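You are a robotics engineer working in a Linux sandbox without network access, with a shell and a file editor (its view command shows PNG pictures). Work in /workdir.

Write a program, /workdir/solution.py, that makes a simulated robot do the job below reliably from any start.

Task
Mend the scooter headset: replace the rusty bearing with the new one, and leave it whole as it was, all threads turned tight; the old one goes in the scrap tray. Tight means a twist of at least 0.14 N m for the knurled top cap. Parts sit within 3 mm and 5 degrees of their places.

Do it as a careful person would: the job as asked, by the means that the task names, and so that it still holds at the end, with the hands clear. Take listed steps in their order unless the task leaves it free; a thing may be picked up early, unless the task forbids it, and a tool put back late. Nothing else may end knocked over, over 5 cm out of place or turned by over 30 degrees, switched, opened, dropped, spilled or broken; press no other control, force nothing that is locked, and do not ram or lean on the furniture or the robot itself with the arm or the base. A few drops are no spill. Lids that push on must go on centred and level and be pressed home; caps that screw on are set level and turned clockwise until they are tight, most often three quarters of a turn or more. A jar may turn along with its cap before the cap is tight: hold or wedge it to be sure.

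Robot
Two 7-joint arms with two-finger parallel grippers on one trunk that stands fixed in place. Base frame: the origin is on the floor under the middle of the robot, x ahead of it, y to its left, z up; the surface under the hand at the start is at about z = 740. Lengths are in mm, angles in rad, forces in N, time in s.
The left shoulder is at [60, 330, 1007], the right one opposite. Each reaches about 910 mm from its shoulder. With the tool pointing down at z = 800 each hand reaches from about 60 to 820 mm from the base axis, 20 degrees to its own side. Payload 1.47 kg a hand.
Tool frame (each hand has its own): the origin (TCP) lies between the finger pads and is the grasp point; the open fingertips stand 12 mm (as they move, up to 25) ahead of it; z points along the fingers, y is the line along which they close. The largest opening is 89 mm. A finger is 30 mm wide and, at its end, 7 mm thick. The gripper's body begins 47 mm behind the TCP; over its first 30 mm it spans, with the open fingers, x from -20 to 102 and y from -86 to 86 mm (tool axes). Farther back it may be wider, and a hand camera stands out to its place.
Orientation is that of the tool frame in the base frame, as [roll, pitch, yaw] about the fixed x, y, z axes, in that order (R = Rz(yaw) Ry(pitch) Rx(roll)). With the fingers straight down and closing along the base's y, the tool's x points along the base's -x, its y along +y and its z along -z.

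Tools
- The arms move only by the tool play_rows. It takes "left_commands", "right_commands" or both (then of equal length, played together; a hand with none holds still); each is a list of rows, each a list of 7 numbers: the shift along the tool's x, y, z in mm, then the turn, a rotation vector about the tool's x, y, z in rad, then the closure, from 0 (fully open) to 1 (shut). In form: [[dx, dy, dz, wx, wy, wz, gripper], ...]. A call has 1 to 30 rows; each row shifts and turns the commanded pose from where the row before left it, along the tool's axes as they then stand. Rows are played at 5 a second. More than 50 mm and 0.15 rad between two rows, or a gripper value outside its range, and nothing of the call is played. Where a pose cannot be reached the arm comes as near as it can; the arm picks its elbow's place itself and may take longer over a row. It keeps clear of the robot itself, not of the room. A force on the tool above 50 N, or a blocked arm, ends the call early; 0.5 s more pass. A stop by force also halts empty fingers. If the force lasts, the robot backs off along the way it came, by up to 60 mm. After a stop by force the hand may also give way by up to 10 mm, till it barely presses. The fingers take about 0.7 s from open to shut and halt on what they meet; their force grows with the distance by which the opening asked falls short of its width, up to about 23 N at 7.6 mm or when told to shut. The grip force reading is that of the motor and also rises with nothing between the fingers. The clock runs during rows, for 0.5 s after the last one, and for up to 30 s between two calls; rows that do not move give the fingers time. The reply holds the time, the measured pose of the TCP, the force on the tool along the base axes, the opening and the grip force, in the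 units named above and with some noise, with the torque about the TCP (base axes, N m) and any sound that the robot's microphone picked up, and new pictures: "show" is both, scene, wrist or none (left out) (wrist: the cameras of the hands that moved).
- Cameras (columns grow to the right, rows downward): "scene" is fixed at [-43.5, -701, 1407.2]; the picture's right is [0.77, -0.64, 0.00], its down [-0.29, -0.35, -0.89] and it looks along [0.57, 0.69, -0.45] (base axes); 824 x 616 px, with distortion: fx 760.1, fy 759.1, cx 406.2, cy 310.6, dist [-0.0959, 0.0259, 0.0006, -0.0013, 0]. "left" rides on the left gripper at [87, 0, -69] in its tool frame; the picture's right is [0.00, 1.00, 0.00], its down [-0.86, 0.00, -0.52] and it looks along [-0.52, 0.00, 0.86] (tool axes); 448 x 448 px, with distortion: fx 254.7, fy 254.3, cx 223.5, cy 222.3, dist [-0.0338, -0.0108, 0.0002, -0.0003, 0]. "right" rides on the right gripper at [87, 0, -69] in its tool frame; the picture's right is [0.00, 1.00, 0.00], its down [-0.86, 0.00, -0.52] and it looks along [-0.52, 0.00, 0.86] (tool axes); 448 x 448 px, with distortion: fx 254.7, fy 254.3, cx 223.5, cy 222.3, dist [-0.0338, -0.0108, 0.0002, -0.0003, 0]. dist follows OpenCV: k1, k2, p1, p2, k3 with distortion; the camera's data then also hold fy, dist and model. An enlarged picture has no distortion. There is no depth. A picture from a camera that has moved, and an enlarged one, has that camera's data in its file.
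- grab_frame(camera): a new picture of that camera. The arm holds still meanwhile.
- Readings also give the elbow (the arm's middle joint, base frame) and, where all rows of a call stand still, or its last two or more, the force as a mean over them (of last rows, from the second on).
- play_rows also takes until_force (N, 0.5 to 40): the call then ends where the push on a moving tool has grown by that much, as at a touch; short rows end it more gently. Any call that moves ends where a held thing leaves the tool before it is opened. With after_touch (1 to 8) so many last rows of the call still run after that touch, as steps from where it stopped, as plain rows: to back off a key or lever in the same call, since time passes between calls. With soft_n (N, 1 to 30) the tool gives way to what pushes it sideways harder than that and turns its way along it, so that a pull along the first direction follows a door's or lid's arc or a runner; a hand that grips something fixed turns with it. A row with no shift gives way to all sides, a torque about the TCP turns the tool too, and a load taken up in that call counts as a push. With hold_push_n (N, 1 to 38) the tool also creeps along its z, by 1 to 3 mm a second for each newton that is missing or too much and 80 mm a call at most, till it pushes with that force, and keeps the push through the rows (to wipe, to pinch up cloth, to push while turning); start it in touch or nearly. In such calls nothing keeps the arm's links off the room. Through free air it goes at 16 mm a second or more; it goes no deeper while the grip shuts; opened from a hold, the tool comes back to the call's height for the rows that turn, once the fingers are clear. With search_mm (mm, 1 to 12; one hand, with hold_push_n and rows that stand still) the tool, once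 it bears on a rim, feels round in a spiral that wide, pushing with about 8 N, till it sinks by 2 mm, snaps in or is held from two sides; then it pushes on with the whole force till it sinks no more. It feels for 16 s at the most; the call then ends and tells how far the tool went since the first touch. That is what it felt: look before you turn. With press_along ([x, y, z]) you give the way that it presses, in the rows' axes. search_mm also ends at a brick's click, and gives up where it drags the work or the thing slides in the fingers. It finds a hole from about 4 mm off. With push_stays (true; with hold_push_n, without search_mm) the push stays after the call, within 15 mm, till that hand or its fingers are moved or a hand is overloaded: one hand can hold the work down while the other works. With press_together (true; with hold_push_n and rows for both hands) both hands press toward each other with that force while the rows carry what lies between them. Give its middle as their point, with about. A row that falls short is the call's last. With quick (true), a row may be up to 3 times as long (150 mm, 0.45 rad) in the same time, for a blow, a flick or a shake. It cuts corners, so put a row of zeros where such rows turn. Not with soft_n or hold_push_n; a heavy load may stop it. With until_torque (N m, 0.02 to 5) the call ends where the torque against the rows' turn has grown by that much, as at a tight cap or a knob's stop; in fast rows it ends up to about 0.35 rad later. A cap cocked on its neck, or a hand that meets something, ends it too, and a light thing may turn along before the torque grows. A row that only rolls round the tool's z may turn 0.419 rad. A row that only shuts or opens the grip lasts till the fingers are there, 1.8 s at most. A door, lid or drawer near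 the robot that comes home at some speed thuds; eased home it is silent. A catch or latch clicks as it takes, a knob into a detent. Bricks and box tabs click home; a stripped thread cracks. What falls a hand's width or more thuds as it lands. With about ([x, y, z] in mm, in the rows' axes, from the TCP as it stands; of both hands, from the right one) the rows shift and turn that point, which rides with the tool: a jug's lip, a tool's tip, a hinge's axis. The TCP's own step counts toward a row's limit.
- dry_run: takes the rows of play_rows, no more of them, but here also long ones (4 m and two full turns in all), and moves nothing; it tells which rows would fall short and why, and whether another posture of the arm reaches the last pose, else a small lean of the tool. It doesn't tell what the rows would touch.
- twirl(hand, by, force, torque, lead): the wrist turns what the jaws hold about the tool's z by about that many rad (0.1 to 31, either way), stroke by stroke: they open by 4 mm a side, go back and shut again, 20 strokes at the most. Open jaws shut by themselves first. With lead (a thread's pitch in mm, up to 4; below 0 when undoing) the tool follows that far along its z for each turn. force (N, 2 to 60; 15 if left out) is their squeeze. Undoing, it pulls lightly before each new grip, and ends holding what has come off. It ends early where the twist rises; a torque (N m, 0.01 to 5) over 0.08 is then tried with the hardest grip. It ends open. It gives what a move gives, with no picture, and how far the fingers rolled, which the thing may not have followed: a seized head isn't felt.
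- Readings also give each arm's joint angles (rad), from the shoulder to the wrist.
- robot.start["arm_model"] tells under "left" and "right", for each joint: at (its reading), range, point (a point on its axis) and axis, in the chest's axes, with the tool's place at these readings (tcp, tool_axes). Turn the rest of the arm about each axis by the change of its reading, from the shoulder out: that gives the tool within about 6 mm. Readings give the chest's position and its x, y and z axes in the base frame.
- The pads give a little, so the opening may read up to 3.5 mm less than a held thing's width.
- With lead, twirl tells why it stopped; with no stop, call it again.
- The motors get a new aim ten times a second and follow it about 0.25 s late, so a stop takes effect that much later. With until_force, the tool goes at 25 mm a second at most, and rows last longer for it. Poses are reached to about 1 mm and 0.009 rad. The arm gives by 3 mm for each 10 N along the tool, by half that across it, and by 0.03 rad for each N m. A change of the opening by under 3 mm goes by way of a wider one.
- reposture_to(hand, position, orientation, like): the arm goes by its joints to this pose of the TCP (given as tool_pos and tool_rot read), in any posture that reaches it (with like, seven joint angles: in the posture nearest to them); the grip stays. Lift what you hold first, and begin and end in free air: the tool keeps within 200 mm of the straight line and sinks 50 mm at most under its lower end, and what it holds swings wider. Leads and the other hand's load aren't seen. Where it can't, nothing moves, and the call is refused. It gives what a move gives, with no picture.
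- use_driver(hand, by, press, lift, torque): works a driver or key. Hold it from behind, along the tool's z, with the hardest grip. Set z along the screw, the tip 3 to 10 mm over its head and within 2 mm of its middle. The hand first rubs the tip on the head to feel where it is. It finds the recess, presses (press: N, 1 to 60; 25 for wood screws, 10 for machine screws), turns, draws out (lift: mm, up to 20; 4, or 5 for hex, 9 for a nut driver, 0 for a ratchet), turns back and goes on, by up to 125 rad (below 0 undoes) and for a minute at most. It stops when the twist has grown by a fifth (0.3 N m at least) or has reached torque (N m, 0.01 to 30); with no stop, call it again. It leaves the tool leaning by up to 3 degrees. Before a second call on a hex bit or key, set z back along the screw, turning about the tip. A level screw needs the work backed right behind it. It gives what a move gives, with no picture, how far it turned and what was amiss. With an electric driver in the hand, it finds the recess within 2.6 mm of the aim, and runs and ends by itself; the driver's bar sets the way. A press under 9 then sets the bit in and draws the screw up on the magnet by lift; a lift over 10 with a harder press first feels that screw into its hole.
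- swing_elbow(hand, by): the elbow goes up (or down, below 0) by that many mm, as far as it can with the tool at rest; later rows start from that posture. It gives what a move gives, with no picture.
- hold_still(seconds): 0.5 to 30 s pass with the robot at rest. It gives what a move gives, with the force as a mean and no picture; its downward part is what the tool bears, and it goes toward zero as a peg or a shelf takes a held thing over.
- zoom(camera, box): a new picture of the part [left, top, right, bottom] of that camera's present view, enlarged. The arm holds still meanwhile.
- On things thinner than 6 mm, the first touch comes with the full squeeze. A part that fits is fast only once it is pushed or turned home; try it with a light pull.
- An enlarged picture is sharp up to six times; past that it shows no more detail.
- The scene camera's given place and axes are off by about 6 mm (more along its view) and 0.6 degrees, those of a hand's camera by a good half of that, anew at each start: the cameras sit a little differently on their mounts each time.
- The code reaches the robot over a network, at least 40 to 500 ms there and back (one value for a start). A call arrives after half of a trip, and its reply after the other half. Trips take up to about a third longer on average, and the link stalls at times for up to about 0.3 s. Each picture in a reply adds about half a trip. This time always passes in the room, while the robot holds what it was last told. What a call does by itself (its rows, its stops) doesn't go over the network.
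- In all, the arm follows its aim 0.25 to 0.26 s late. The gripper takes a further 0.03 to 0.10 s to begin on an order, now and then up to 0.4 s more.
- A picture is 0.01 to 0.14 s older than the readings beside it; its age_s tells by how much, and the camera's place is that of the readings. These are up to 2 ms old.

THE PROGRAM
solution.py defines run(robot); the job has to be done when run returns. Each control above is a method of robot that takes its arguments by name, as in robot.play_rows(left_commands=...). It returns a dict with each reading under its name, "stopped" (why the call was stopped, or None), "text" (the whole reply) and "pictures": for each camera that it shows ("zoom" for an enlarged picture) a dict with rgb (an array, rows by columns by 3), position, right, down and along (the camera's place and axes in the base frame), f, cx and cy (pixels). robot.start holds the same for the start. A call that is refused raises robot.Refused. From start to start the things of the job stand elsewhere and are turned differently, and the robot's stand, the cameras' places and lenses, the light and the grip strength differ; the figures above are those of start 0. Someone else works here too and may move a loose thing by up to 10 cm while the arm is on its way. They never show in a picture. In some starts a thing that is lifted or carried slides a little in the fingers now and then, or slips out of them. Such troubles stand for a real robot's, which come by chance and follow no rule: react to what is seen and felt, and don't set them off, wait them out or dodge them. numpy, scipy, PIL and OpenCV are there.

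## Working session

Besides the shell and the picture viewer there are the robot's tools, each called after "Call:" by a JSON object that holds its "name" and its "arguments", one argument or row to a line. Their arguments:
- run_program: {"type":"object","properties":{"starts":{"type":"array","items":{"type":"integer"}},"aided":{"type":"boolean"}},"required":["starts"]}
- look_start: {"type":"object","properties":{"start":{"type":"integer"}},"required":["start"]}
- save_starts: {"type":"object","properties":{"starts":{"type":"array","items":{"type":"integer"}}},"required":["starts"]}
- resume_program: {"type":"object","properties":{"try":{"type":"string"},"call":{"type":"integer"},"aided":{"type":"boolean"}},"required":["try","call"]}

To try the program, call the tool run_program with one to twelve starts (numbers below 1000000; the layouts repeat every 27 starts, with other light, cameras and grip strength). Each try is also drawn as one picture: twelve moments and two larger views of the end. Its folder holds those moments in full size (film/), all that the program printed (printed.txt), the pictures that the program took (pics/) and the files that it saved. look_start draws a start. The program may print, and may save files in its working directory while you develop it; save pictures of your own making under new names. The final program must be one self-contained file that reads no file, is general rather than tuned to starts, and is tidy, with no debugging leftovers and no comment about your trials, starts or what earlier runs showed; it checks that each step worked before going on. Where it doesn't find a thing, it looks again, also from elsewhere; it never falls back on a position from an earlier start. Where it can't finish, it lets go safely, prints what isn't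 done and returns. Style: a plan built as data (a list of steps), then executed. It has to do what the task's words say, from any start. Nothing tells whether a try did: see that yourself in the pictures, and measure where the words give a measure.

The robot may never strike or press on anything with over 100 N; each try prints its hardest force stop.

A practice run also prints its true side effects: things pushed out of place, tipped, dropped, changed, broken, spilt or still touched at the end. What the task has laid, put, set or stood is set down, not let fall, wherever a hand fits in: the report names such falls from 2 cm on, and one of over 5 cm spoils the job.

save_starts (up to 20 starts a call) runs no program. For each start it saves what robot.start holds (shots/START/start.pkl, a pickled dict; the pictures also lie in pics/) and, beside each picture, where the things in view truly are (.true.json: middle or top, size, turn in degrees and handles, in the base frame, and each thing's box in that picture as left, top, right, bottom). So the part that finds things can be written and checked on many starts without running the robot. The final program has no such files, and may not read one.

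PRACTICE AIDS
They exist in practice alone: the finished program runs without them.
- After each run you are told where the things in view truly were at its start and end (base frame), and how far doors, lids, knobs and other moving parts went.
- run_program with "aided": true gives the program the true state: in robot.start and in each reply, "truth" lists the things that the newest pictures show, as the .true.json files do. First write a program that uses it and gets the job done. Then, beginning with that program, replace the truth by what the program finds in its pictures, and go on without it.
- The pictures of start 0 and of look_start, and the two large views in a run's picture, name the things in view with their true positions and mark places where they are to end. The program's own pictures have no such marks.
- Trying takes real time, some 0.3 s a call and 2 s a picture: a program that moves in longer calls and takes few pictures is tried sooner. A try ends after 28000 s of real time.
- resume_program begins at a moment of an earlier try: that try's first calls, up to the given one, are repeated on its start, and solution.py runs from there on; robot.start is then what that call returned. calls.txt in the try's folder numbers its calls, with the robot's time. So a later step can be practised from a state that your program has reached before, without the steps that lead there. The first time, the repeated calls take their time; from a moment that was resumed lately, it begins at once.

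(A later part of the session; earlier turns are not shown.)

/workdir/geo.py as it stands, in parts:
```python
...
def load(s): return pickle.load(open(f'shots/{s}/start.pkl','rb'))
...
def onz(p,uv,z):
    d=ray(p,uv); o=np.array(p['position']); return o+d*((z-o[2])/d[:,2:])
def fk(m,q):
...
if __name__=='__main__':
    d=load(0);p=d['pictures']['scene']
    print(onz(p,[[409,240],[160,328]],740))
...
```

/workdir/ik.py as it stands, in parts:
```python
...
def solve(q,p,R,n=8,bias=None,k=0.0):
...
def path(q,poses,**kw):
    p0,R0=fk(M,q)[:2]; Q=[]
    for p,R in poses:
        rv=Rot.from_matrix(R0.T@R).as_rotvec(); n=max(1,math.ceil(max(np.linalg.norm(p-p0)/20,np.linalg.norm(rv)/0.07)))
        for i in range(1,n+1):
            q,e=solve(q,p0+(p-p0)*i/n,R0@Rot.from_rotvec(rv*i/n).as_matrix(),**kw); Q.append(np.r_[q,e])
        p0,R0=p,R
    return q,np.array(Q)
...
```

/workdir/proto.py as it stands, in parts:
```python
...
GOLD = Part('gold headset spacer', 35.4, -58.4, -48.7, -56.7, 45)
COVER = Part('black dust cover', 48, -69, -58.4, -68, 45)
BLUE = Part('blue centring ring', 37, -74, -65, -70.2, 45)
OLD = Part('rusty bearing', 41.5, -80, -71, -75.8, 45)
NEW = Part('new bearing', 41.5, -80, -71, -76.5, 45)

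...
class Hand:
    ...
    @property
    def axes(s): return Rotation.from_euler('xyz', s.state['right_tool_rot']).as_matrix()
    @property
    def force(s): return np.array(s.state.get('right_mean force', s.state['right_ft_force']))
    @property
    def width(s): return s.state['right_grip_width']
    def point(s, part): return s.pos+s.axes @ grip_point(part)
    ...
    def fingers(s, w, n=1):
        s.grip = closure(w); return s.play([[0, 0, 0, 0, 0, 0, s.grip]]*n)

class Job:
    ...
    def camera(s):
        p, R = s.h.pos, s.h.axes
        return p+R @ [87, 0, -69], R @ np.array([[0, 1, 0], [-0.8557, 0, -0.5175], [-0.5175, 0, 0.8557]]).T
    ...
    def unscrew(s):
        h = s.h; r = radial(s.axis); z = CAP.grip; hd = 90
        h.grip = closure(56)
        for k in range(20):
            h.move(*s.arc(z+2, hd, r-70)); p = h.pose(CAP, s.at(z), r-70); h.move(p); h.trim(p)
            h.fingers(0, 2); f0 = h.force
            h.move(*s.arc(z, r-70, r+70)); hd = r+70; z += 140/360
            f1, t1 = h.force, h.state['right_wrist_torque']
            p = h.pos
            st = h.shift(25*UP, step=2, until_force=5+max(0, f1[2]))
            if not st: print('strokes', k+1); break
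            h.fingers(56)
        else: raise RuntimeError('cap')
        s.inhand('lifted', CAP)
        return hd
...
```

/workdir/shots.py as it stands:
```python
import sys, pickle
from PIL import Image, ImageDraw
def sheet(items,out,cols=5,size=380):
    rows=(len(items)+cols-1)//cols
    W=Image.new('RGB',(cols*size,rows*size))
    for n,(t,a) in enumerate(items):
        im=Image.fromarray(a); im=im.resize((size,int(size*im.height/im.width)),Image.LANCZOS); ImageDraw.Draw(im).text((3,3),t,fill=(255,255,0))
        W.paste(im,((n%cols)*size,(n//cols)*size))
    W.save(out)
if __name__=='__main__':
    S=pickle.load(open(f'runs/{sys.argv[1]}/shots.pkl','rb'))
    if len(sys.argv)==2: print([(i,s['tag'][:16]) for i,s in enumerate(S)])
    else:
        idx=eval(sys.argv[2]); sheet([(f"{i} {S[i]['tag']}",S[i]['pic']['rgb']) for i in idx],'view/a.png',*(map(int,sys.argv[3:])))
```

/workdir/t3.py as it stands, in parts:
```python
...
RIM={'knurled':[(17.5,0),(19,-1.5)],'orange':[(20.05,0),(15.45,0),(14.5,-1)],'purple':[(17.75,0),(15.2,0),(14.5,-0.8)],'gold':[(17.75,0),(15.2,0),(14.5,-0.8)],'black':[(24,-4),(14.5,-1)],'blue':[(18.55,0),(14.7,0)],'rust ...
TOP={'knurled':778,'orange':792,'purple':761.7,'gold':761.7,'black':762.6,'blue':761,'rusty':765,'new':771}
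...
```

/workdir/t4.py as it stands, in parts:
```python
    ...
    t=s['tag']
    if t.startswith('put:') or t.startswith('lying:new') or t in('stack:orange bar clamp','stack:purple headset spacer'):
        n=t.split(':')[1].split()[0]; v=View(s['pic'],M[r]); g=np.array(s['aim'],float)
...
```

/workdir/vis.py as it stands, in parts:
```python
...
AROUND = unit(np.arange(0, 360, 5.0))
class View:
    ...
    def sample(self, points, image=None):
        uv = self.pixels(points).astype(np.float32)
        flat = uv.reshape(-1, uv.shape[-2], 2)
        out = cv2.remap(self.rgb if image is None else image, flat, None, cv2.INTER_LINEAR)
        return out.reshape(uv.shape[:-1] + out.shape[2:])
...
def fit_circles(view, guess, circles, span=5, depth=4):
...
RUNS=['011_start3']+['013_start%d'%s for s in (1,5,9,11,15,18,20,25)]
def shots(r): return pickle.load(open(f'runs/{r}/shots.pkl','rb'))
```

View /workdir/view/a.png

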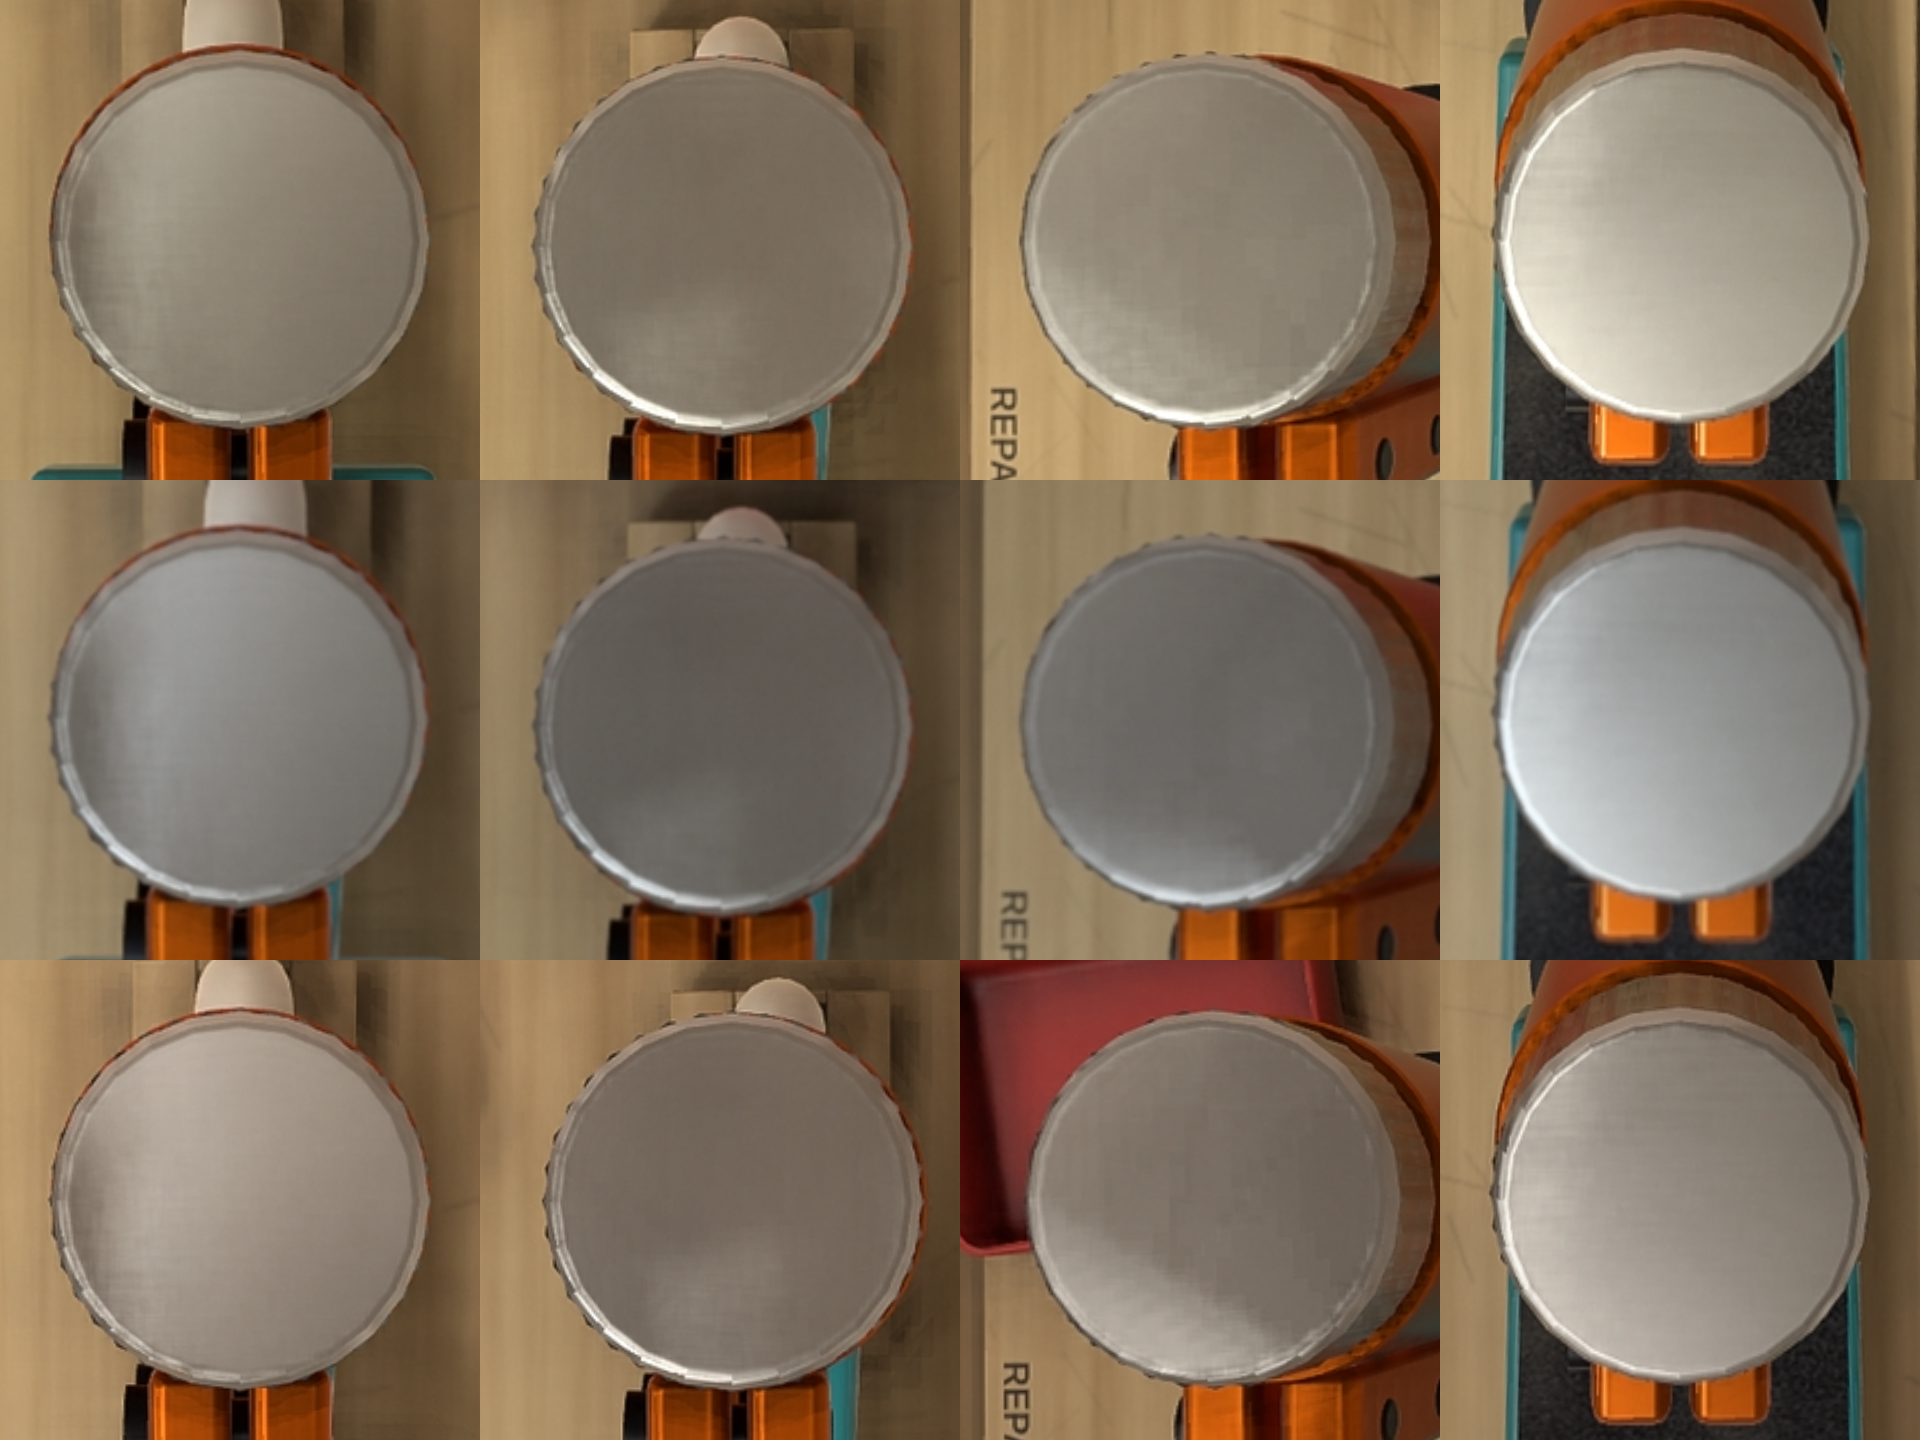

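```bash
cd /workdir; cat > t6.py <<'E'
from vis import *
from t3 import *
M=pickle.load(open('mounts.pkl','rb'))
BAND={'knurled':(3,16),'orange':(16,19.5),'purple':(15.5,17.3),'gold':(15.5,17.3),'black':(16.5,23),'blue':(15.2,18),'rusty':(17,20.3),'new':(18,19.5)}
D={}
for r in RUNS:
    for s in shots(r):
        if s['tag'].startswith(('put','lying')):
            n=s['tag'].split(':')[1].split()[0]; g=np.array(s['aim'],float); g[2]=TOP[n]
            v=View(s['pic'],M[r]); c,q=fit_circles(v,g,RIM[n],span=7,depth=4)
            for name,band in ((n,BAND[n]),('tray' if n=='rusty' else 'wood',(30,36))):
                px=v.sample(c+np.linspace(*band,5)[:,None,None]*AROUND); h=cv2.cvtColor(px,cv2.COLOR_RGB2HSV).reshape(-1,3); h[:,0]=(h[:,0]+30)%360-30
                D.setdefault(name,{}).setdefault(r,[]).append(h)
for n,d in D.items():
    print(n)
    for r,h in d.items():
        h=np.concatenate(h); p=np.percentile(h,[10,50,90],axis=0); print('   %-12s H %4.0f %4.0f %4.0f  S %.2f %.2f %.2f  V %.2f %.2f %.2f'%(r,*p.T.ravel()))
from geo import load
print([ (load(s)['right_tool_pos'],) for s in range(27)])
print([ (load(s)['left_tool_pos'],) for s in range(27)])
E
python3 t6.py; python3 - <<'E'
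from vis import *
from shots import sheet
sheet([(r,shots(r)[0]['pic']['rgb']) for r in RUNS]+[('x',shots('013_start18')[35]['pic']['rgb'])],'view/a.png',5,384)
E
```

```text
knurled
   011_start3   H   32   35   37  S 0.10 0.11 0.13  V 0.55 0.66 0.76
   013_start1   H   40   42   44  S 0.11 0.12 0.14  V 0.62 0.74 0.85
   013_start5   H   31   32   34  S 0.15 0.16 0.18  V 0.61 0.74 0.86
   013_start9   H   26   28   30  S 0.09 0.11 0.13  V 0.69 0.82 0.95
   013_start11  H   30   32   35  S 0.10 0.13 0.15  V 0.65 0.79 0.90
   013_start15  H   68  149  180  S 0.01 0.01 0.02  V 0.55 0.66 0.77
   013_start18  H   27   29   31  S 0.08 0.11 0.12  V 0.60 0.72 0.85
   013_start20  H   23   25   28  S 0.07 0.08 0.11  V 0.56 0.67 0.82
   013_start25  H   31   33   35  S 0.09 0.11 0.12  V 0.62 0.74 0.86
wood
   011_start3   H   31   33   34  S 0.40 0.42 0.44  V 0.43 0.53 0.61
   013_start1   H   34   35   37  S 0.41 0.43 0.46  V 0.45 0.58 0.66
   013_start5   H   30   32   33  S 0.46 0.48 0.51  V 0.41 0.56 0.70
   013_start9   H   31   32   34  S 0.41 0.42 0.44  V 0.51 0.61 0.69
   013_start11  H   31   33   34  S 0.42 0.44 0.47  V 0.48 0.61 0.72
   013_start15  H   34   36   38  S 0.33 0.35 0.37  V 0.42 0.52 0.60
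   013_start18  H   31   33   34  S 0.39 0.42 0.45  V 0.44 0.61 0.72
   013_start20  H   31   32   33  S 0.38 0.40 0.43  V 0.41 0.55 0.63
   013_start25  H   32   33   34  S 0.41 0.43 0.44  V 0.44 0.52 0.61
orange
   011_start3   H   24   25   26  S 0.93 0.95 0.97  V 0.59 0.70 0.93
   013_start1   H   25   26   27  S 0.92 0.96 0.97  V 0.61 0.79 1.00
   013_start5   H   24   25   26  S 0.80 0.96 0.98  V 0.58 0.75 0.93
   013_start9   H   24   25   25  S 0.93 0.95 0.96  V 0.70 0.83 0.95
   013_start11  H   24   25   26  S 0.76 0.95 0.97  V 0.67 0.85 1.00
   013_start15  H   25   26   27  S 0.91 0.93 0.95  V 0.57 0.67 0.87
   013_start18  H   24   24   26  S 0.87 0.95 0.96  V 0.61 0.72 0.96
   013_start20  H   23   24   25  S 0.93 0.95 0.97  V 0.50 0.64 0.84
   013_start25  H   24   25   26  S 0.84 0.95 0.96  V 0.63 0.75 0.98
purple
   011_start3   H  273  274  277  S 0.61 0.64 0.66  V 0.31 0.45 0.59
   013_start1   H  274  275  278  S 0.59 0.62 0.63  V 0.38 0.50 0.64
   013_start5   H  279  280  283  S 0.60 0.63 0.63  V 0.34 0.47 0.52
   013_start9   H  274  275  278  S 0.61 0.63 0.64  V 0.42 0.51 0.66
   013_start11  H  276  277  280  S 0.60 0.63 0.64  V 0.39 0.54 0.71
   013_start15  H  267  267  270  S 0.64 0.66 0.67  V 0.39 0.49 0.63
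   013_start18  H  273  274  278  S 0.61 0.64 0.65  V 0.39 0.53 0.66
   013_start20  H  272  273  275  S 0.63 0.65 0.66  V 0.38 0.44 0.56
gold
   011_start3   H   40   41   43  S 0.79 0.82 0.84  V 0.57 0.68 0.86
   013_start1   H   41   42   43  S 0.80 0.83 0.86  V 0.57 0.67 0.84
   013_start5   H   39   40   41  S 0.79 0.83 0.86  V 0.64 0.77 0.95
   013_start9   H   39   41   42  S 0.78 0.82 0.84  V 0.64 0.75 0.91
   013_start11  H   39   41   43  S 0.76 0.83 0.87  V 0.53 0.73 0.91
   013_start15  H   42   44   45  S 0.76 0.79 0.82  V 0.51 0.63 0.75
   013_start18  H   39   41   42  S 0.78 0.81 0.85  V 0.59 0.73 0.90
   013_start20  H   40   41   42  S 0.79 0.82 0.84  V 0.54 0.61 0.74
black
   011_start3   H    0   30  246  S 0.02 0.07 0.19  V 0.05 0.10 0.17
   013_start1   H   30   49  120  S 0.03 0.10 0.20  V 0.06 0.12 0.18
   013_start9   H    0   26  273  S 0.02 0.07 0.18  V 0.07 0.13 0.22
   013_start11  H    7   27   52  S 0.02 0.13 0.26  V 0.05 0.13 0.21
   013_start15  H   34  210  239  S 0.03 0.10 0.15  V 0.05 0.11 0.17
   013_start18  H    0   26  250  S 0.02 0.08 0.23  V 0.07 0.13 0.20
   013_start20  H    0   32  284  S 0.03 0.07 0.20  V 0.05 0.11 0.17
blue
   011_start3   H  218  219  219  S 0.73 0.76 0.77  V 0.29 0.47 0.59
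   013_start1   H  217  218  218  S 0.72 0.75 0.76  V 0.30 0.51 0.61
   013_start11  H  218  219  219  S 0.71 0.73 0.74  V 0.47 0.62 0.76
   013_start15  H  219  219  220  S 0.76 0.78 0.80  V 0.36 0.54 0.67
   013_start18  H  219  219  220  S 0.73 0.75 0.76  V 0.40 0.57 0.69
   013_start20  H  219  220  220  S 0.75 0.76 0.78  V 0.34 0.45 0.58
rusty
   011_start3   H   18   19   23  S 0.38 0.59 0.69  V 0.20 0.26 0.37
   013_start1   H   19   21   27  S 0.40 0.60 0.71  V 0.25 0.30 0.46
   013_start11  H   17   19   24  S 0.42 0.60 0.72  V 0.25 0.31 0.45
   013_start15  H   17   19   24  S 0.30 0.52 0.64  V 0.19 0.24 0.34
   013_start18  H   17   19   23  S 0.36 0.56 0.68  V 0.28 0.33 0.50
   013_start20  H   17   18   21  S 0.35 0.55 0.66  V 0.21 0.28 0.37
tray
   011_start3   H    3    3    4  S 0.67 0.70 0.75  V 0.44 0.49 0.53
   013_start1   H    4    4    5  S 0.68 0.71 0.74  V 0.53 0.61 0.69
   013_start11  H    3    4    4  S 0.71 0.76 0.78  V 0.49 0.56 0.63
   013_start15  H    1    1    2  S 0.61 0.65 0.68  V 0.38 0.47 0.54
   013_start18  H    2    3    3  S 0.64 0.72 0.75  V 0.56 0.62 0.66
   013_start20  H    2    2    3  S 0.69 0.72 0.74  V 0.47 0.50 0.54
new
   011_start3   H  121  128  129  S 0.48 0.62 0.65  V 0.36 0.40 0.46
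   013_start1   H  117  125  126  S 0.51 0.62 0.65  V 0.34 0.37 0.43
   013_start11  H  115  124  126  S 0.50 0.61 0.64  V 0.35 0.40 0.50
   013_start15  H  129  133  134  S 0.49 0.64 0.67  V 0.38 0.43 0.49
   013_start18  H  119  127  129  S 0.49 0.61 0.64  V 0.38 0.45 0.53
   013_start20  H  120  129  131  S 0.44 0.61 0.64  V 0.39 0.44 0.50
[([381.7, -87.9, 1205.9],), ([352.5, -170.1, 1254.3],), ([378.5, -100.6, 1206.0],), ([367.5, -134.5, 1206.1],), ([371.3, -124.9, 1230.1],), ([302.6, -105.9, 1304.5],), ([360.4, -153.2, 1238.5],), ([357.8, -159.5, 1240.6],), ([300.3, -111.7, 1264.9],), ([306.4, -93.4, 1248.2],), ([310.3, -79.5, 1246.0],), ([383.0, -81.1, 1206.2],), ([302.4, -105.5, 1281.9],), ([355.2, -165.1, 1245.1],), ([289.3, -137.9, 1311.9],), ([342.8, -189.8, 1265.2],), ([359.6, -155.2, 1206.0],), ([349.9, -175.0, 1267.9],), ([312.3, -71.4, 1265.1],), ([373.7, -117.2, 1231.1],), ([302.2, -106.4, 1293.6],), ([289.4, -137.5, 1316.1],), ([280.3, -155.4, 1285.5],), ([348.7, -178.1, 1230.6],), ([298.8, -115.5, 1303.5],), ([367.6, -134.9, 1206.1],), ([375.3, -111.9, 1206.0],)]
[([342.2, 190.2, 1258.2],), ([295.9, 123.6, 1304.9],), ([364.5, 143.4, 1248.1],), ([306.2, 94.1, 1283.8],), ([358.9, 156.5, 1206.0],), ([331.0, 209.3, 1235.1],), ([375.0, 112.6, 1206.0],), ([293.6, 127.8, 1306.8],), ([306.9, 92.2, 1247.3],), ([283.3, 149.7, 1318.3],), ([287.7, 141.0, 1299.3],), ([280.0, 155.7, 1317.4],), ([305.1, 97.3, 1295.5],), ([357.2, 160.1, 1256.1],), ([360.2, 153.6, 1206.3],), ([360.3, 153.0, 1205.8],), ([349.9, 175.6, 1237.5],), ([362.7, 147.7, 1242.0],), ([265.5, 179.2, 1296.6],), ([329.2, 212.0, 1243.3],), ([351.4, 172.3, 1269.2],), ([359.3, 155.5, 1253.0],), ([356.0, 162.9, 1256.7],), ([301.1, 109.3, 1262.1],), ([372.3, 121.7, 1206.3],), ([365.0, 141.9, 1206.1],), ([295.9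, 122.6, 1264.3],)]
```

View /workdir/view/a.png

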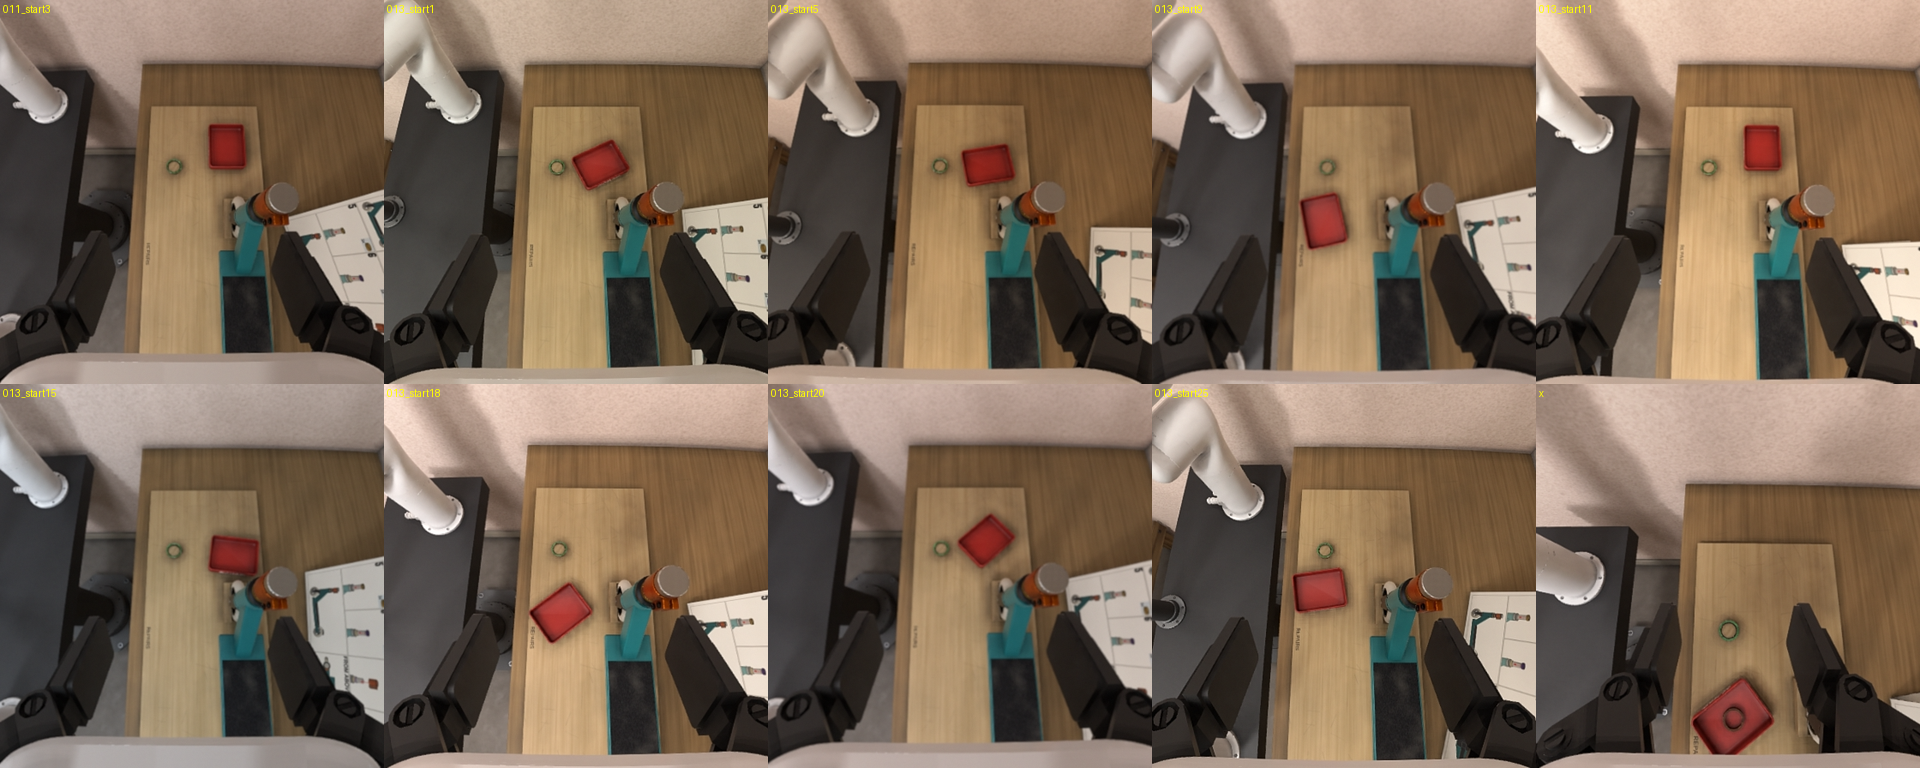

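```bash
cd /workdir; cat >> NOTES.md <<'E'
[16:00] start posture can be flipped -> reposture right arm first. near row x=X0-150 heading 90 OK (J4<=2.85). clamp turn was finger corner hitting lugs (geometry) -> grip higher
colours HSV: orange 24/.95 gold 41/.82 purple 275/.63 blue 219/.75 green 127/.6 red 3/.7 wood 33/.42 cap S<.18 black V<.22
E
cat > main.py <<'E'
"""Replace the rusty bearing of a scooter headset and put the headset together again.

The right hand does the work. It holds each ring by the lower corners of its pads with the tool
leaning 45 degrees, so that the fingers reach down beside the steerer and the hand's camera looks
straight down through the ring. Lengths are in mm and angles in degrees unless stated otherwise.
"""
import math
from collections import namedtuple

import cv2
import numpy as np
from scipy.optimize import least_squares
from scipy.spatial.transform import Rotation

# ---------------------------------------------------------------- the things of the job

Colour = namedtuple('Colour', 'hue spread saturation value')
ORANGE = Colour(24, 9, (0.74, 2), (0.15, 2))
YELLOW = Colour(42, 8, (0.63, 2), (0.2, 2))
VIOLET = Colour(275, 28, (0.3, 2), (0.1, 2))
NAVY = Colour(219, 20, (0.35, 2), (0.1, 2))
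GREEN = Colour(115, 42, (0.25, 2), (0.1, 2))
RED = Colour(1, 11, (0.48, 2), (0.12, 2))
RUST = Colour(20, 12, (0.2, 0.8), (0.04, 0.42))
BLACK = Colour(0, 360, (-1, 0.42), (-1, 0.28))
STEEL = Colour(0, 360, (-1, 0.26), (0.28, 2))

# seat: height of the part's top over the steerer's top when it is in place
# grip: how far under its top the fingers take it
# band: inner and outer radius of its coloured face
# edges: (radius, height over its top) of the circles seen from above
Part = namedtuple('Part', 'name width height seat grip lean colour band edges')
SPACER_EDGES = ((17.8, 0), (15.25, 0), (14.55, -0.8))
BEARING_EDGES = ((20.75, 0), (19.8, 0), (17.7, 0), (16.55, 0))
CAP = Part('top cap', 38, 26, 15, 9.5, 20, STEEL, (0, 17), ((17.2, 0), (18.7, -1.2)))
CLAMP = Part('bar clamp', 40, 40, 1, 20, 45, ORANGE, (15, 20), ((20.25, 0), (15.6, 0), (14.65, -1)))
PURPLE = Part('purple spacer', 35.4, 9.7, -39, 7.9, 45, VIOLET, (14.7, 17.7), SPACER_EDGES)
GOLD = Part('gold spacer', 35.4, 9.7, -48.7, 7.9, 45, YELLOW, (14.7, 17.7), SPACER_EDGES)
COVER = Part('dust cover', 48, 10.6, -58.4, 9.2, 45, BLACK, (16, 23.5), ((24.2, -4), (14.6, -1)))
BLUE = Part('centring ring', 37, 9, -65, 5, 45, NAVY, (14.7, 18.5), ((18.55, 0), (14.7, 0)))
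OLD = Part('rusty bearing', 41.5, 9, -71, 4.8, 45, RUST, (16.6, 20.7), BEARING_EDGES)
NEW = Part('new bearing', 41.5, 9, -71, 5.3, 45, GREEN, (17.7, 19.8), BEARING_EDGES)
RING = PURPLE
STEERER_EDGES = ((5.6, 0), (12.9, 0), (14.25, -1.3))

THREAD_PITCH = 1.0
TIGHT = 0.14                      # N m
BOARD_DROP = 305                  # the board lies this far under the steerer's top
TRAY_SIZE, TRAY_RIM, TRAY_FLOOR = (100, 130), 25, 4
SUPPORTS = (0, 10, TRAY_FLOOR, -12)   # over the board: itself, bearing stand, tray floor, table
# The scooter as rounded bars: two ends (to its side, to its rear), radius, top over the board.
SCOOTER = (((0, 0), (0, 0), 26, 320), ((0, -45), (0, 45), 26, 115), ((0, 20), (0, 110), 22, 210),
           ((-28, 95), (-28, 380), 24, 110), ((28, 95), (28, 380), 24, 110),
           ((0, 380), (0, 480), 28, 160))

# ---------------------------------------------------------------- the robot

SHOULDER = np.array([60.0, -330.0, 1007.0])
WRIST_BACK = 247                  # from the TCP back to the wrist
EASY_POSTURE = [0.5, 0.1, 0.0, 1.7, 0.8, 1.25, -1.55]
LEFT_REST = dict(position=[261, 220, 1384], orientation=[math.pi, 0, math.pi],
                 like=[0.5, -0.1, 0, 0.7, 0, 2.54, -2.64])
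LOOKOUTS = ((400, -150, 1200), (510, -140, 1180), (400, 0, 1200), (480, -300, 1200))
STROKE = 120                      # turn of the cap with one grip
PLAY = 18                         # the fingers open this much wider than a part

UP = np.array([0.0, 0.0, 1.0])


class Mishap(Exception):
    """A step did not go as meant; it may be tried again."""


class Dropped(Mishap):
    """The held part has left the fingers."""


def unit(heading):
    angle = np.radians(heading)
    return np.stack([np.cos(angle), np.sin(angle), 0 * angle], -1)


def bearing_of(vector):
    return math.degrees(math.atan2(vector[1], vector[0]))


def wrap(angle):
    return (angle + 180) % 360 - 180


def at_height(point, z):
    return np.array([point[0], point[1], z], float)


def apart(a, b):
    return math.hypot(a[0] - b[0], a[1] - b[1])


AROUND = unit(np.arange(0, 360, 5.0))


# ---------------------------------------------------------------- seeing

class View:
    """A picture with its camera, corrected by how the camera really sits on its mount."""

    def __init__(self, picture, mount=np.zeros(6)):
        self.picture = picture
        self.rgb = np.asarray(picture['rgb'], np.float32) / 255
        self.focal = np.array([picture['f'], picture.get('fy', picture['f'])])
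        self.middle = np.array([picture['cx'], picture['cy']])
        self.distortion = np.array(picture.get('dist', np.zeros(5)), float)
        self.given_axes = np.array([picture['right'], picture['down'], picture['along']], float).T
        self.given_position = np.array(picture['position'], float)
        self.position = self.given_position + self.given_axes @ mount[:3]
        self.axes = self.given_axes @ Rotation.from_rotvec(mount[3:]).as_matrix()

    def pixels(self, points):
        local = (points - self.position) @ self.axes
        flat = np.clip(local[..., :2] / np.maximum(local[..., 2:], 1), -1.3, 1.3)
        x, y = flat[..., 0], flat[..., 1]
        k1, k2, p1, p2 = self.distortion[:4]
        r2 = x * x + y * y
        gain = 1 + k1 * r2 + k2 * r2 * r2
        bent = np.stack([x * gain + 2 * p1 * x * y + p2 * (r2 + 2 * x * x),
                         y * gain + 2 * p2 * x * y + p1 * (r2 + 2 * y * y)], -1)
        return bent * self.focal + self.middle

    def ray(self, pixel):
        flat = ((np.array(pixel) - self.middle) / self.focal).reshape(1, 1, 2)
        way = self.axes @ np.append(cv2.undistortPoints(flat, np.eye(3), self.distortion), 1)
        return way / np.linalg.norm(way)

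    def sample(self, image, points):
        pixels = self.pixels(points).astype(np.float32)
        values = cv2.remap(image, pixels.reshape(-1, pixels.shape[-2], 2), None, cv2.INTER_LINEAR)
        return values.reshape(pixels.shape[:-1] + image.shape[2:])

    def likeness(self, colour):
        """How much each pixel has that colour, from 0 to 1."""
        hue, saturation, value = cv2.split(cv2.cvtColor(cv2.blur(self.rgb, (2, 2)), cv2.COLOR_RGB2HSV))
        like = np.clip((colour.spread - np.abs(wrap(hue - colour.hue))) / 5 + 0.5, 0, 1)
        for channel, (low, high) in ((saturation, colour.saturation), (value, colour.value)):
            like *= np.clip(np.minimum(channel - low, high - channel) / 0.08 + 0.5, 0, 1)
        return like

    def ground_plan(self, colour, middle, reach):
        """The likeness laid out on the level plane through middle, 1 mm a cell; and the cells' places."""
        steps = np.arange(-reach, reach + 1.0)
        places = middle + np.stack(np.meshgrid(steps, steps, [0.0]), -1)[:, :, 0]
        return self.sample(self.likeness(colour), places), places

    def contrast(self, centres, radii, half):
        """The step in colour across level circles, in every direction."""
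        inner, outer = (self.sample(self.rgb, centres[..., None, :] + r[..., None, None] * AROUND)
                        for r in (radii - half, radii + half))
        return np.linalg.norm(np.sqrt(outer) - np.sqrt(inner), axis=-1)


def spot_ring(view, part, guess, reach):
    """The place within reach of guess that looks most like the part from above, and its score."""
    plan, places = view.ground_plan(part.colour, guess, reach + 32)
    radius = np.hypot(*np.mgrid[-32:33, -32:33])
    face = (radius >= part.band[0]) & (radius <= part.band[1])
    outside = (radius > part.width / 2 + 3) & (radius < part.width / 2 + 7)
    bore = radius < part.band[0] - 4
    kernel = face / face.sum() - outside / outside.sum() - bore / max(bore.sum(), 1)
    score = cv2.filter2D(plan, -1, kernel.astype(np.float32))[32:-32, 32:-32]
    best = np.unravel_index(np.argmax(score), score.shape)
    return places[32:-32, 32:-32][best], float(score[best])


def fit_circles(view, guess, edges, span, depth):
    """The top centre of a level part with these edges, and the share of them that is seen.

    It is sought within span of guess sideways and within depth along the line of sight.
    """
    steps = np.arange(-span, span + 0.01, 0.5)
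    sight = (guess - view.position) / (guess - view.position)[2]
    grid = guess + np.stack(np.meshgrid(steps, steps, [0.0]), -1).reshape(-1, 3)
    grid = (grid[:, None] + np.arange(-depth, depth + 0.01, 2.0)[:, None] * sight).reshape(-1, 3)
    score = sum(np.minimum(view.contrast(grid + height * UP, np.array(radius), 0.4), 0.15).mean(-1)
                for radius, height in edges)
    centre = grid[np.argmax(score)]
    radii, heights = np.repeat(np.array(edges, float), len(AROUND), axis=0).T

    def misses(top):
        hits = view.position + rays * ((top[2] + heights - view.position[2]) / rays[:, 2])[:, None]
        return np.linalg.norm(hits[:, :2] - top[:2], axis=1) - radii

    for window in (0.7, 0.5):
        offsets = np.arange(-window, window + 0.01, 0.05)
        profile = np.hstack([view.contrast(centre + height * UP, radius + offsets, 0.3)
                             for radius, height in edges])
        peak = profile.max(0)
        crest = np.maximum(profile - 0.7 * peak, 0) + 1e-9
        found = radii + offsets @ crest / crest.sum(0)
        rays = centre + heights[:, None] * UP + found[:, None] * np.tile(AROUND, (len(edges), 1)) - view.position
        weights = np.clip(peak / 0.1, 0, 1) * (peak > np.maximum(profile[0], profile[-1]))
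        centre = least_squares(lambda top: np.append(weights * misses(top), (top[2] - guess[2]) / (3 * depth + 0.1)),
                               centre, loss='soft_l1', f_scale=0.08).x
    return centre, float(np.mean((weights > 0.4) & (np.abs(misses(centre)) < 0.25)))


def solve_mount(views, centres):
    """The camera's seat that makes one fixed point of its sightings; the point; the worst miss."""
    seen = [(centre - view.position) @ view.axes for view, centre in zip(views, centres)]

    def misses(x):
        turn = Rotation.from_rotvec(x[3:6]).as_matrix()
        rows = [x[:3] / 3, x[3:6] / 0.004]
        for view, local in zip(views, seen):
            miss = ((x[6:] - view.given_position) @ view.given_axes - x[:3]) @ turn - local
            sight = local / np.linalg.norm(local)
            rows.append((miss - 0.85 * sight * (miss @ sight)) / 0.15)
        return np.concatenate(rows)

    answer = least_squares(misses, np.append(np.zeros(6), centres[0]), x_scale='jac')
    return answer.x[:6], answer.x[6:], 0.15 * np.abs(answer.fun[6:]).max()


def clamp_ray(view):
    """The line of sight to the largest orange patch, or None."""
    count, _, stats, middles = cv2.connectedComponentsWithStats((view.likeness(ORANGE) > 0.5).astype(np.uint8))
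    if count < 2 or stats[1:, cv2.CC_STAT_AREA].max() < 60:
        return None
    return view.position, view.ray(middles[1 + np.argmax(stats[1:, cv2.CC_STAT_AREA])])


def crossing(first, second):
    """Where two lines come nearest, and how near."""
    (a, u), (b, v) = first, second
    s, t = np.linalg.lstsq(np.stack([u, -v], 1), b - a, rcond=None)[0]
    return (a + s * u + b + t * v) / 2, np.linalg.norm(a + s * u - b - t * v)


def lug_heading(view, top):
    """The way in which the clamp's two lugs point."""
    ways = unit(np.arange(0, 360, 0.25))
    points = top - 3 * UP + np.linspace(25, 30, 6)[:, None, None] * ways
    orange = (view.sample(view.likeness(ORANGE._replace(spread=13, saturation=(0.62, 2))), points) > 0.5).mean(0) > 0.5
    rough = bearing_of(orange @ ways)
    turns = wrap(np.arange(0, 360, 0.25) - rough)
    turns = turns[orange & (np.abs(turns) < 35)]
    if len(turns) < 60 or not 28 < np.ptp(turns) < 55:
        raise Mishap("the clamp's lugs are not to be seen")
    return wrap(rough + (turns.min() + turns.max()) / 2)


def tray_corners(view, guess, reach):
    """The corners of the tray's rim, or None unless its whole outline is seen."""
    plan, places = view.ground_plan(RED, guess, reach)
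    mask = cv2.morphologyEx((plan > 0.5).astype(np.uint8), cv2.MORPH_OPEN, np.ones((3, 3)))
    count, labels, stats, _ = cv2.connectedComponentsWithStats(mask)
    large = [label for label in range(1, count) if stats[label, cv2.CC_STAT_AREA] > 400]
    if not large:
        return None
    box = cv2.minAreaRect(places[np.isin(labels, large)][:, :2].astype(np.float32))
    if np.abs(np.sort(box[1]) - TRAY_SIZE).max() > 16:
        return None
    return np.array([at_height(corner, guess[2]) for corner in cv2.boxPoints(box)])


# ---------------------------------------------------------------- moving

def fingertip(opening):
    """How far the fingertips stand ahead of the TCP; they swing on links as they close."""
    return math.sqrt(55 ** 2 - (opening / 2 - 9) ** 2) - 29.94


def pinch(part):
    """The point of the pads that takes the part, in the tool's frame."""
    return np.array([-15.0 if part.lean > 30 else -12.0, 0.0, fingertip(part.width)])


def tool_pose(part, point, heading):
    """The pose that has the pinch at point, with the fingers leaning toward heading."""
    axes = Rotation.from_euler('ZY', [heading, -part.lean], degrees=True).as_matrix() @ np.diag([1.0, -1.0, -1.0])
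    return point - axes @ pinch(part), axes


def hand_outline(opening):
    """Balls (x, y, z, radius) in the tool's frame that cover the fingers, the body and the wrist."""
    half, tip = opening / 2, fingertip(opening)
    one_side = [(-12, half + 4, tip - 4, 5), (0, half + 4, tip - 4, 5), (12, half + 4, tip - 4, 5),
                (-8, half + 9, tip - 25, 9), (0, half + 16, -30, 18), (10, 55, -62, 30)]
    return np.array(one_side + [(x, -y, z, r) for x, y, z, r in one_side]
                    + [(80, 0, -75, 40), (0, 0, -120, 45), (0, 0, -180, 45), (0, 0, -WRIST_BACK, 60)])


def clearance(balls, bars):
    """The least room between balls that come straight down to their places and bars (a, b, radius, top)."""
    room = 100.0
    for a, b, radius, top in bars:
        along = (b - a)[:2]
        offsets = balls[:, :2] - a[:2]
        nearest = np.clip(offsets @ along / (along @ along + 1e-9), 0, 1)[:, None] * along
        sideways = np.maximum(np.linalg.norm(offsets - nearest, axis=1) - radius, 0)
        room = min(room, (np.hypot(sideways, np.maximum(balls[:, 2] - top, 0)) - balls[:, 3]).min())
    return room


class Hand:
    """The right hand with its camera."""

    def __init__(self, robot):
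        self.robot = robot
        self.state = robot.start
        self.closure = 0.0
        self.load = None
        self.mount = np.zeros(6)
        self.lens = View(robot.start['pictures']['right'])
        self.eye = (self.lens.position - self.position) @ self.axes
        self.eye_axes = self.axes.T @ self.lens.axes

    @property
    def position(self):
        return np.array(self.state['right_tool_pos'], float)

    @property
    def axes(self):
        return Rotation.from_euler('xyz', self.state['right_tool_rot']).as_matrix()

    @property
    def heading(self):
        return bearing_of(self.axes[:, 1]) + 90

    @property
    def force(self):
        return np.array(self.state.get('right_mean force', self.state['right_ft_force']), float)

    @property
    def twist(self):
        return self.state['right_wrist_torque'][2]

    @property
    def opening(self):
        return self.state['right_grip_width']

    def point(self, part):
        return self.position + self.axes @ pinch(part)

    def rows_through(self, poses, step):
        rows, (position, axes) = [], (self.position, self.axes)
        for next_position, next_axes in poses:
            shift, turn = next_position - position, Rotation.from_matrix(axes.T @ next_axes).as_rotvec()
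            count = max(1, math.ceil(max(np.linalg.norm(shift) / step, np.linalg.norm(turn) / 0.14)))
            for i in range(count):
                now = axes @ Rotation.from_rotvec(turn * i / count).as_matrix()
                rows.append([*(shift @ now / count).tolist(), *(turn / count).tolist(), self.closure])
            position, axes = next_position, next_axes
        return rows

    def still(self, count):
        return [[0, 0, 0, 0, 0, 0, self.closure]] * count

    def play(self, rows, **limit):
        """Plays the rows and tells why they stopped, if they did."""
        for first in range(0, len(rows), 30):
            self.state = self.robot.play_rows(right_commands=rows[first:first + 30], **limit)
            stopped = self.state['stopped']
            if self.load and (self.opening < self.load.width - 8 or 'left the tool' in (stopped or '')):
                raise Dropped(f'the {self.load.name} slipped out of the fingers')
            if stopped:
                return stopped
        return None

    def move(self, *poses, step=40, **limit):
        """Goes through the poses and comes to rest; True if the limit on force or twist ended that."""
        stopped = self.play(self.rows_through(poses, step) + self.still(2), **limit)
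        if stopped and 'left the tool' in stopped:
            return self.move(*poses, step=step, **limit)
        if stopped:
            self.play(self.still(2))
            if not limit or 'asked' not in stopped:
                raise Mishap(f'the arm was stopped ({stopped})')
        elif np.linalg.norm(self.position - poses[-1][0]) > 8:
            raise Mishap('the arm fell short of its aim')
        return bool(stopped)

    def shift(self, by, **options):
        return self.move((self.position + by, self.axes), **options)

    def trim(self, pose, within=0.35):
        for _ in range(3):
            if np.linalg.norm(self.position - pose[0]) > within:
                self.move(pose)

    def set_opening(self, opening):
        self.load = None
        self.closure = float(np.clip(1 - opening / 89, 0, 1))
        self.play(self.still(3))

    def grasp(self, part):
        """Shuts the fingers; True if they halt at the part's width."""
        self.set_opening(0)
        if -3.5 < self.opening - part.width < 2:
            self.load = part
        return self.load is part

    def unwind(self, pose):
        """Goes to the pose by the joints, ending in an easy posture."""
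        orientation = Rotation.from_matrix(pose[1]).as_euler('xyz')
        self.state = self.robot.reposture_to(hand='right', position=pose[0].tolist(),
                                             orientation=orientation.tolist(), like=EASY_POSTURE)
        self.play(self.still(2))

    def look(self):
        return View(self.robot.grab_frame(camera='right')['pictures']['right'], self.mount)

    def look_at(self, point, size):
        """An enlarged picture that spans about size around point."""
        self.lens.position, self.lens.axes = self.position + self.axes @ self.eye, self.axes @ self.eye_axes
        edge = min(self.lens.rgb.shape[:2])
        half = np.clip(self.lens.focal[0] * size / 2 / np.linalg.norm(point - self.lens.position), edge / 12, edge / 2)
        middle = np.clip(self.lens.pixels(point), half, edge - half)
        box = [int(value) for value in (*(middle - half), *(middle + half))]
        return View(self.robot.zoom(camera='right', box=box)['pictures']['zoom'], self.mount)


# ---------------------------------------------------------------- the job

class Job:
    def __init__(self, robot):
        self.robot = robot
        self.hand = Hand(robot)
        self.top = None           # middle of the steerer's top
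        self.rear = None          # heading from the headset to the rear wheel, and of the clamp's lugs
        self.tray = None          # corners of its rim
        self.stack = [OLD, BLUE, COVER, GOLD, PURPLE, CLAMP, CAP]
        self.lying = {}           # top centres of the loose parts, None where one is lost
        self.offset = None        # from the pinch to the held part's top centre, in the tool's frame

    # ------------------------------------------------------------ places and ways

    @property
    def board(self):
        return self.top[2] - BOARD_DROP

    @property
    def front(self):
        return wrap(self.rear + 180)

    def seat(self, part):
        return self.top + part.seat * UP

    def beside_scooter(self, side, back, height=0):
        return at_height(self.top + side * unit(self.rear - 90) + back * unit(self.rear), self.board + height)

    def obstacles(self, but):
        bars = [(self.beside_scooter(*a), self.beside_scooter(*b), radius, self.board + top)
                for a, b, radius, top in SCOOTER]
        if self.tray is not None:
            bars += [(a, b, 1, a[2]) for a, b in zip(self.tray, np.roll(self.tray, 1, axis=0))]
        for part, top in self.lying.items():
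            if part is not but and top is not None:
                bars.append((top, top, 33 if part is CLAMP else part.width / 2, top[2]))
        return bars

    def approach(self, part, top, headings=range(-90, 140, 5)):
        """The best heading from which to hold the part with its top at that place, and its cost."""
        bars, outline = self.obstacles(part), hand_outline(part.width + PLAY)
        options = []
        for heading in headings:
            position, axes = tool_pose(part, top - part.grip * UP, heading)
            wrist = position - WRIST_BACK * axes[:, 2] - SHOULDER
            reach, skew = math.hypot(*wrist[:2]), wrap(heading - bearing_of(wrist))
            stretch = math.hypot(reach, wrist[2] + self.carry_height(part) - top[2] + part.grip)
            room = clearance(np.column_stack([position + outline[:, :3] @ axes.T, outline[:, 3]]), bars)
            easy_reach = 470 if part is CAP else 330
            cost = (0.3 * abs(wrap(heading - self.front)) + 1.5 * max(0, 30 - abs(skew))
                    + max(0, easy_reach - reach) + 3 * max(0, stretch - 680) + 4 * max(0, abs(skew) - 125)
                    + 6 * max(0, 12 - room) + 100 * max(0, -room))
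            options.append((cost, heading))
        cost, heading = min(options)
        return heading, cost

    def free_spot(self, part):
        """Where on the board to leave the part: clear of everything and easy to reach."""
        options = []
        for back in range(-290, 470, 10):
            top = self.beside_scooter(150, back, part.height)
            disc = np.array([[*at_height(top, self.board), part.width / 2]])
            in_tray = self.tray is not None and apart(top, self.tray.mean(0)) < 80
            if not in_tray and clearance(disc, self.obstacles(part)) > (35 if part in (CAP, CLAMP) else 20):
                options.append((self.approach(part, top, [self.front])[1] + 0.05 * abs(back - 100), back))
        if not options:
            raise Mishap(f'there is no room for the {part.name}')
        return self.beside_scooter(150, min(options)[1], part.height)

    def carry_height(self, part):
        """Height of the pinch at which the part passes over the headset."""
        over = CAP.seat if CAP in self.stack else 0
        return self.top[2] + over + 14 + max(part.height - part.grip, 12)

    def travel(self, part, point, heading):
        """Takes the pinch to point: up, over the headset if the way is long, and down."""
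        hand = self.hand
        here = hand.point(part)
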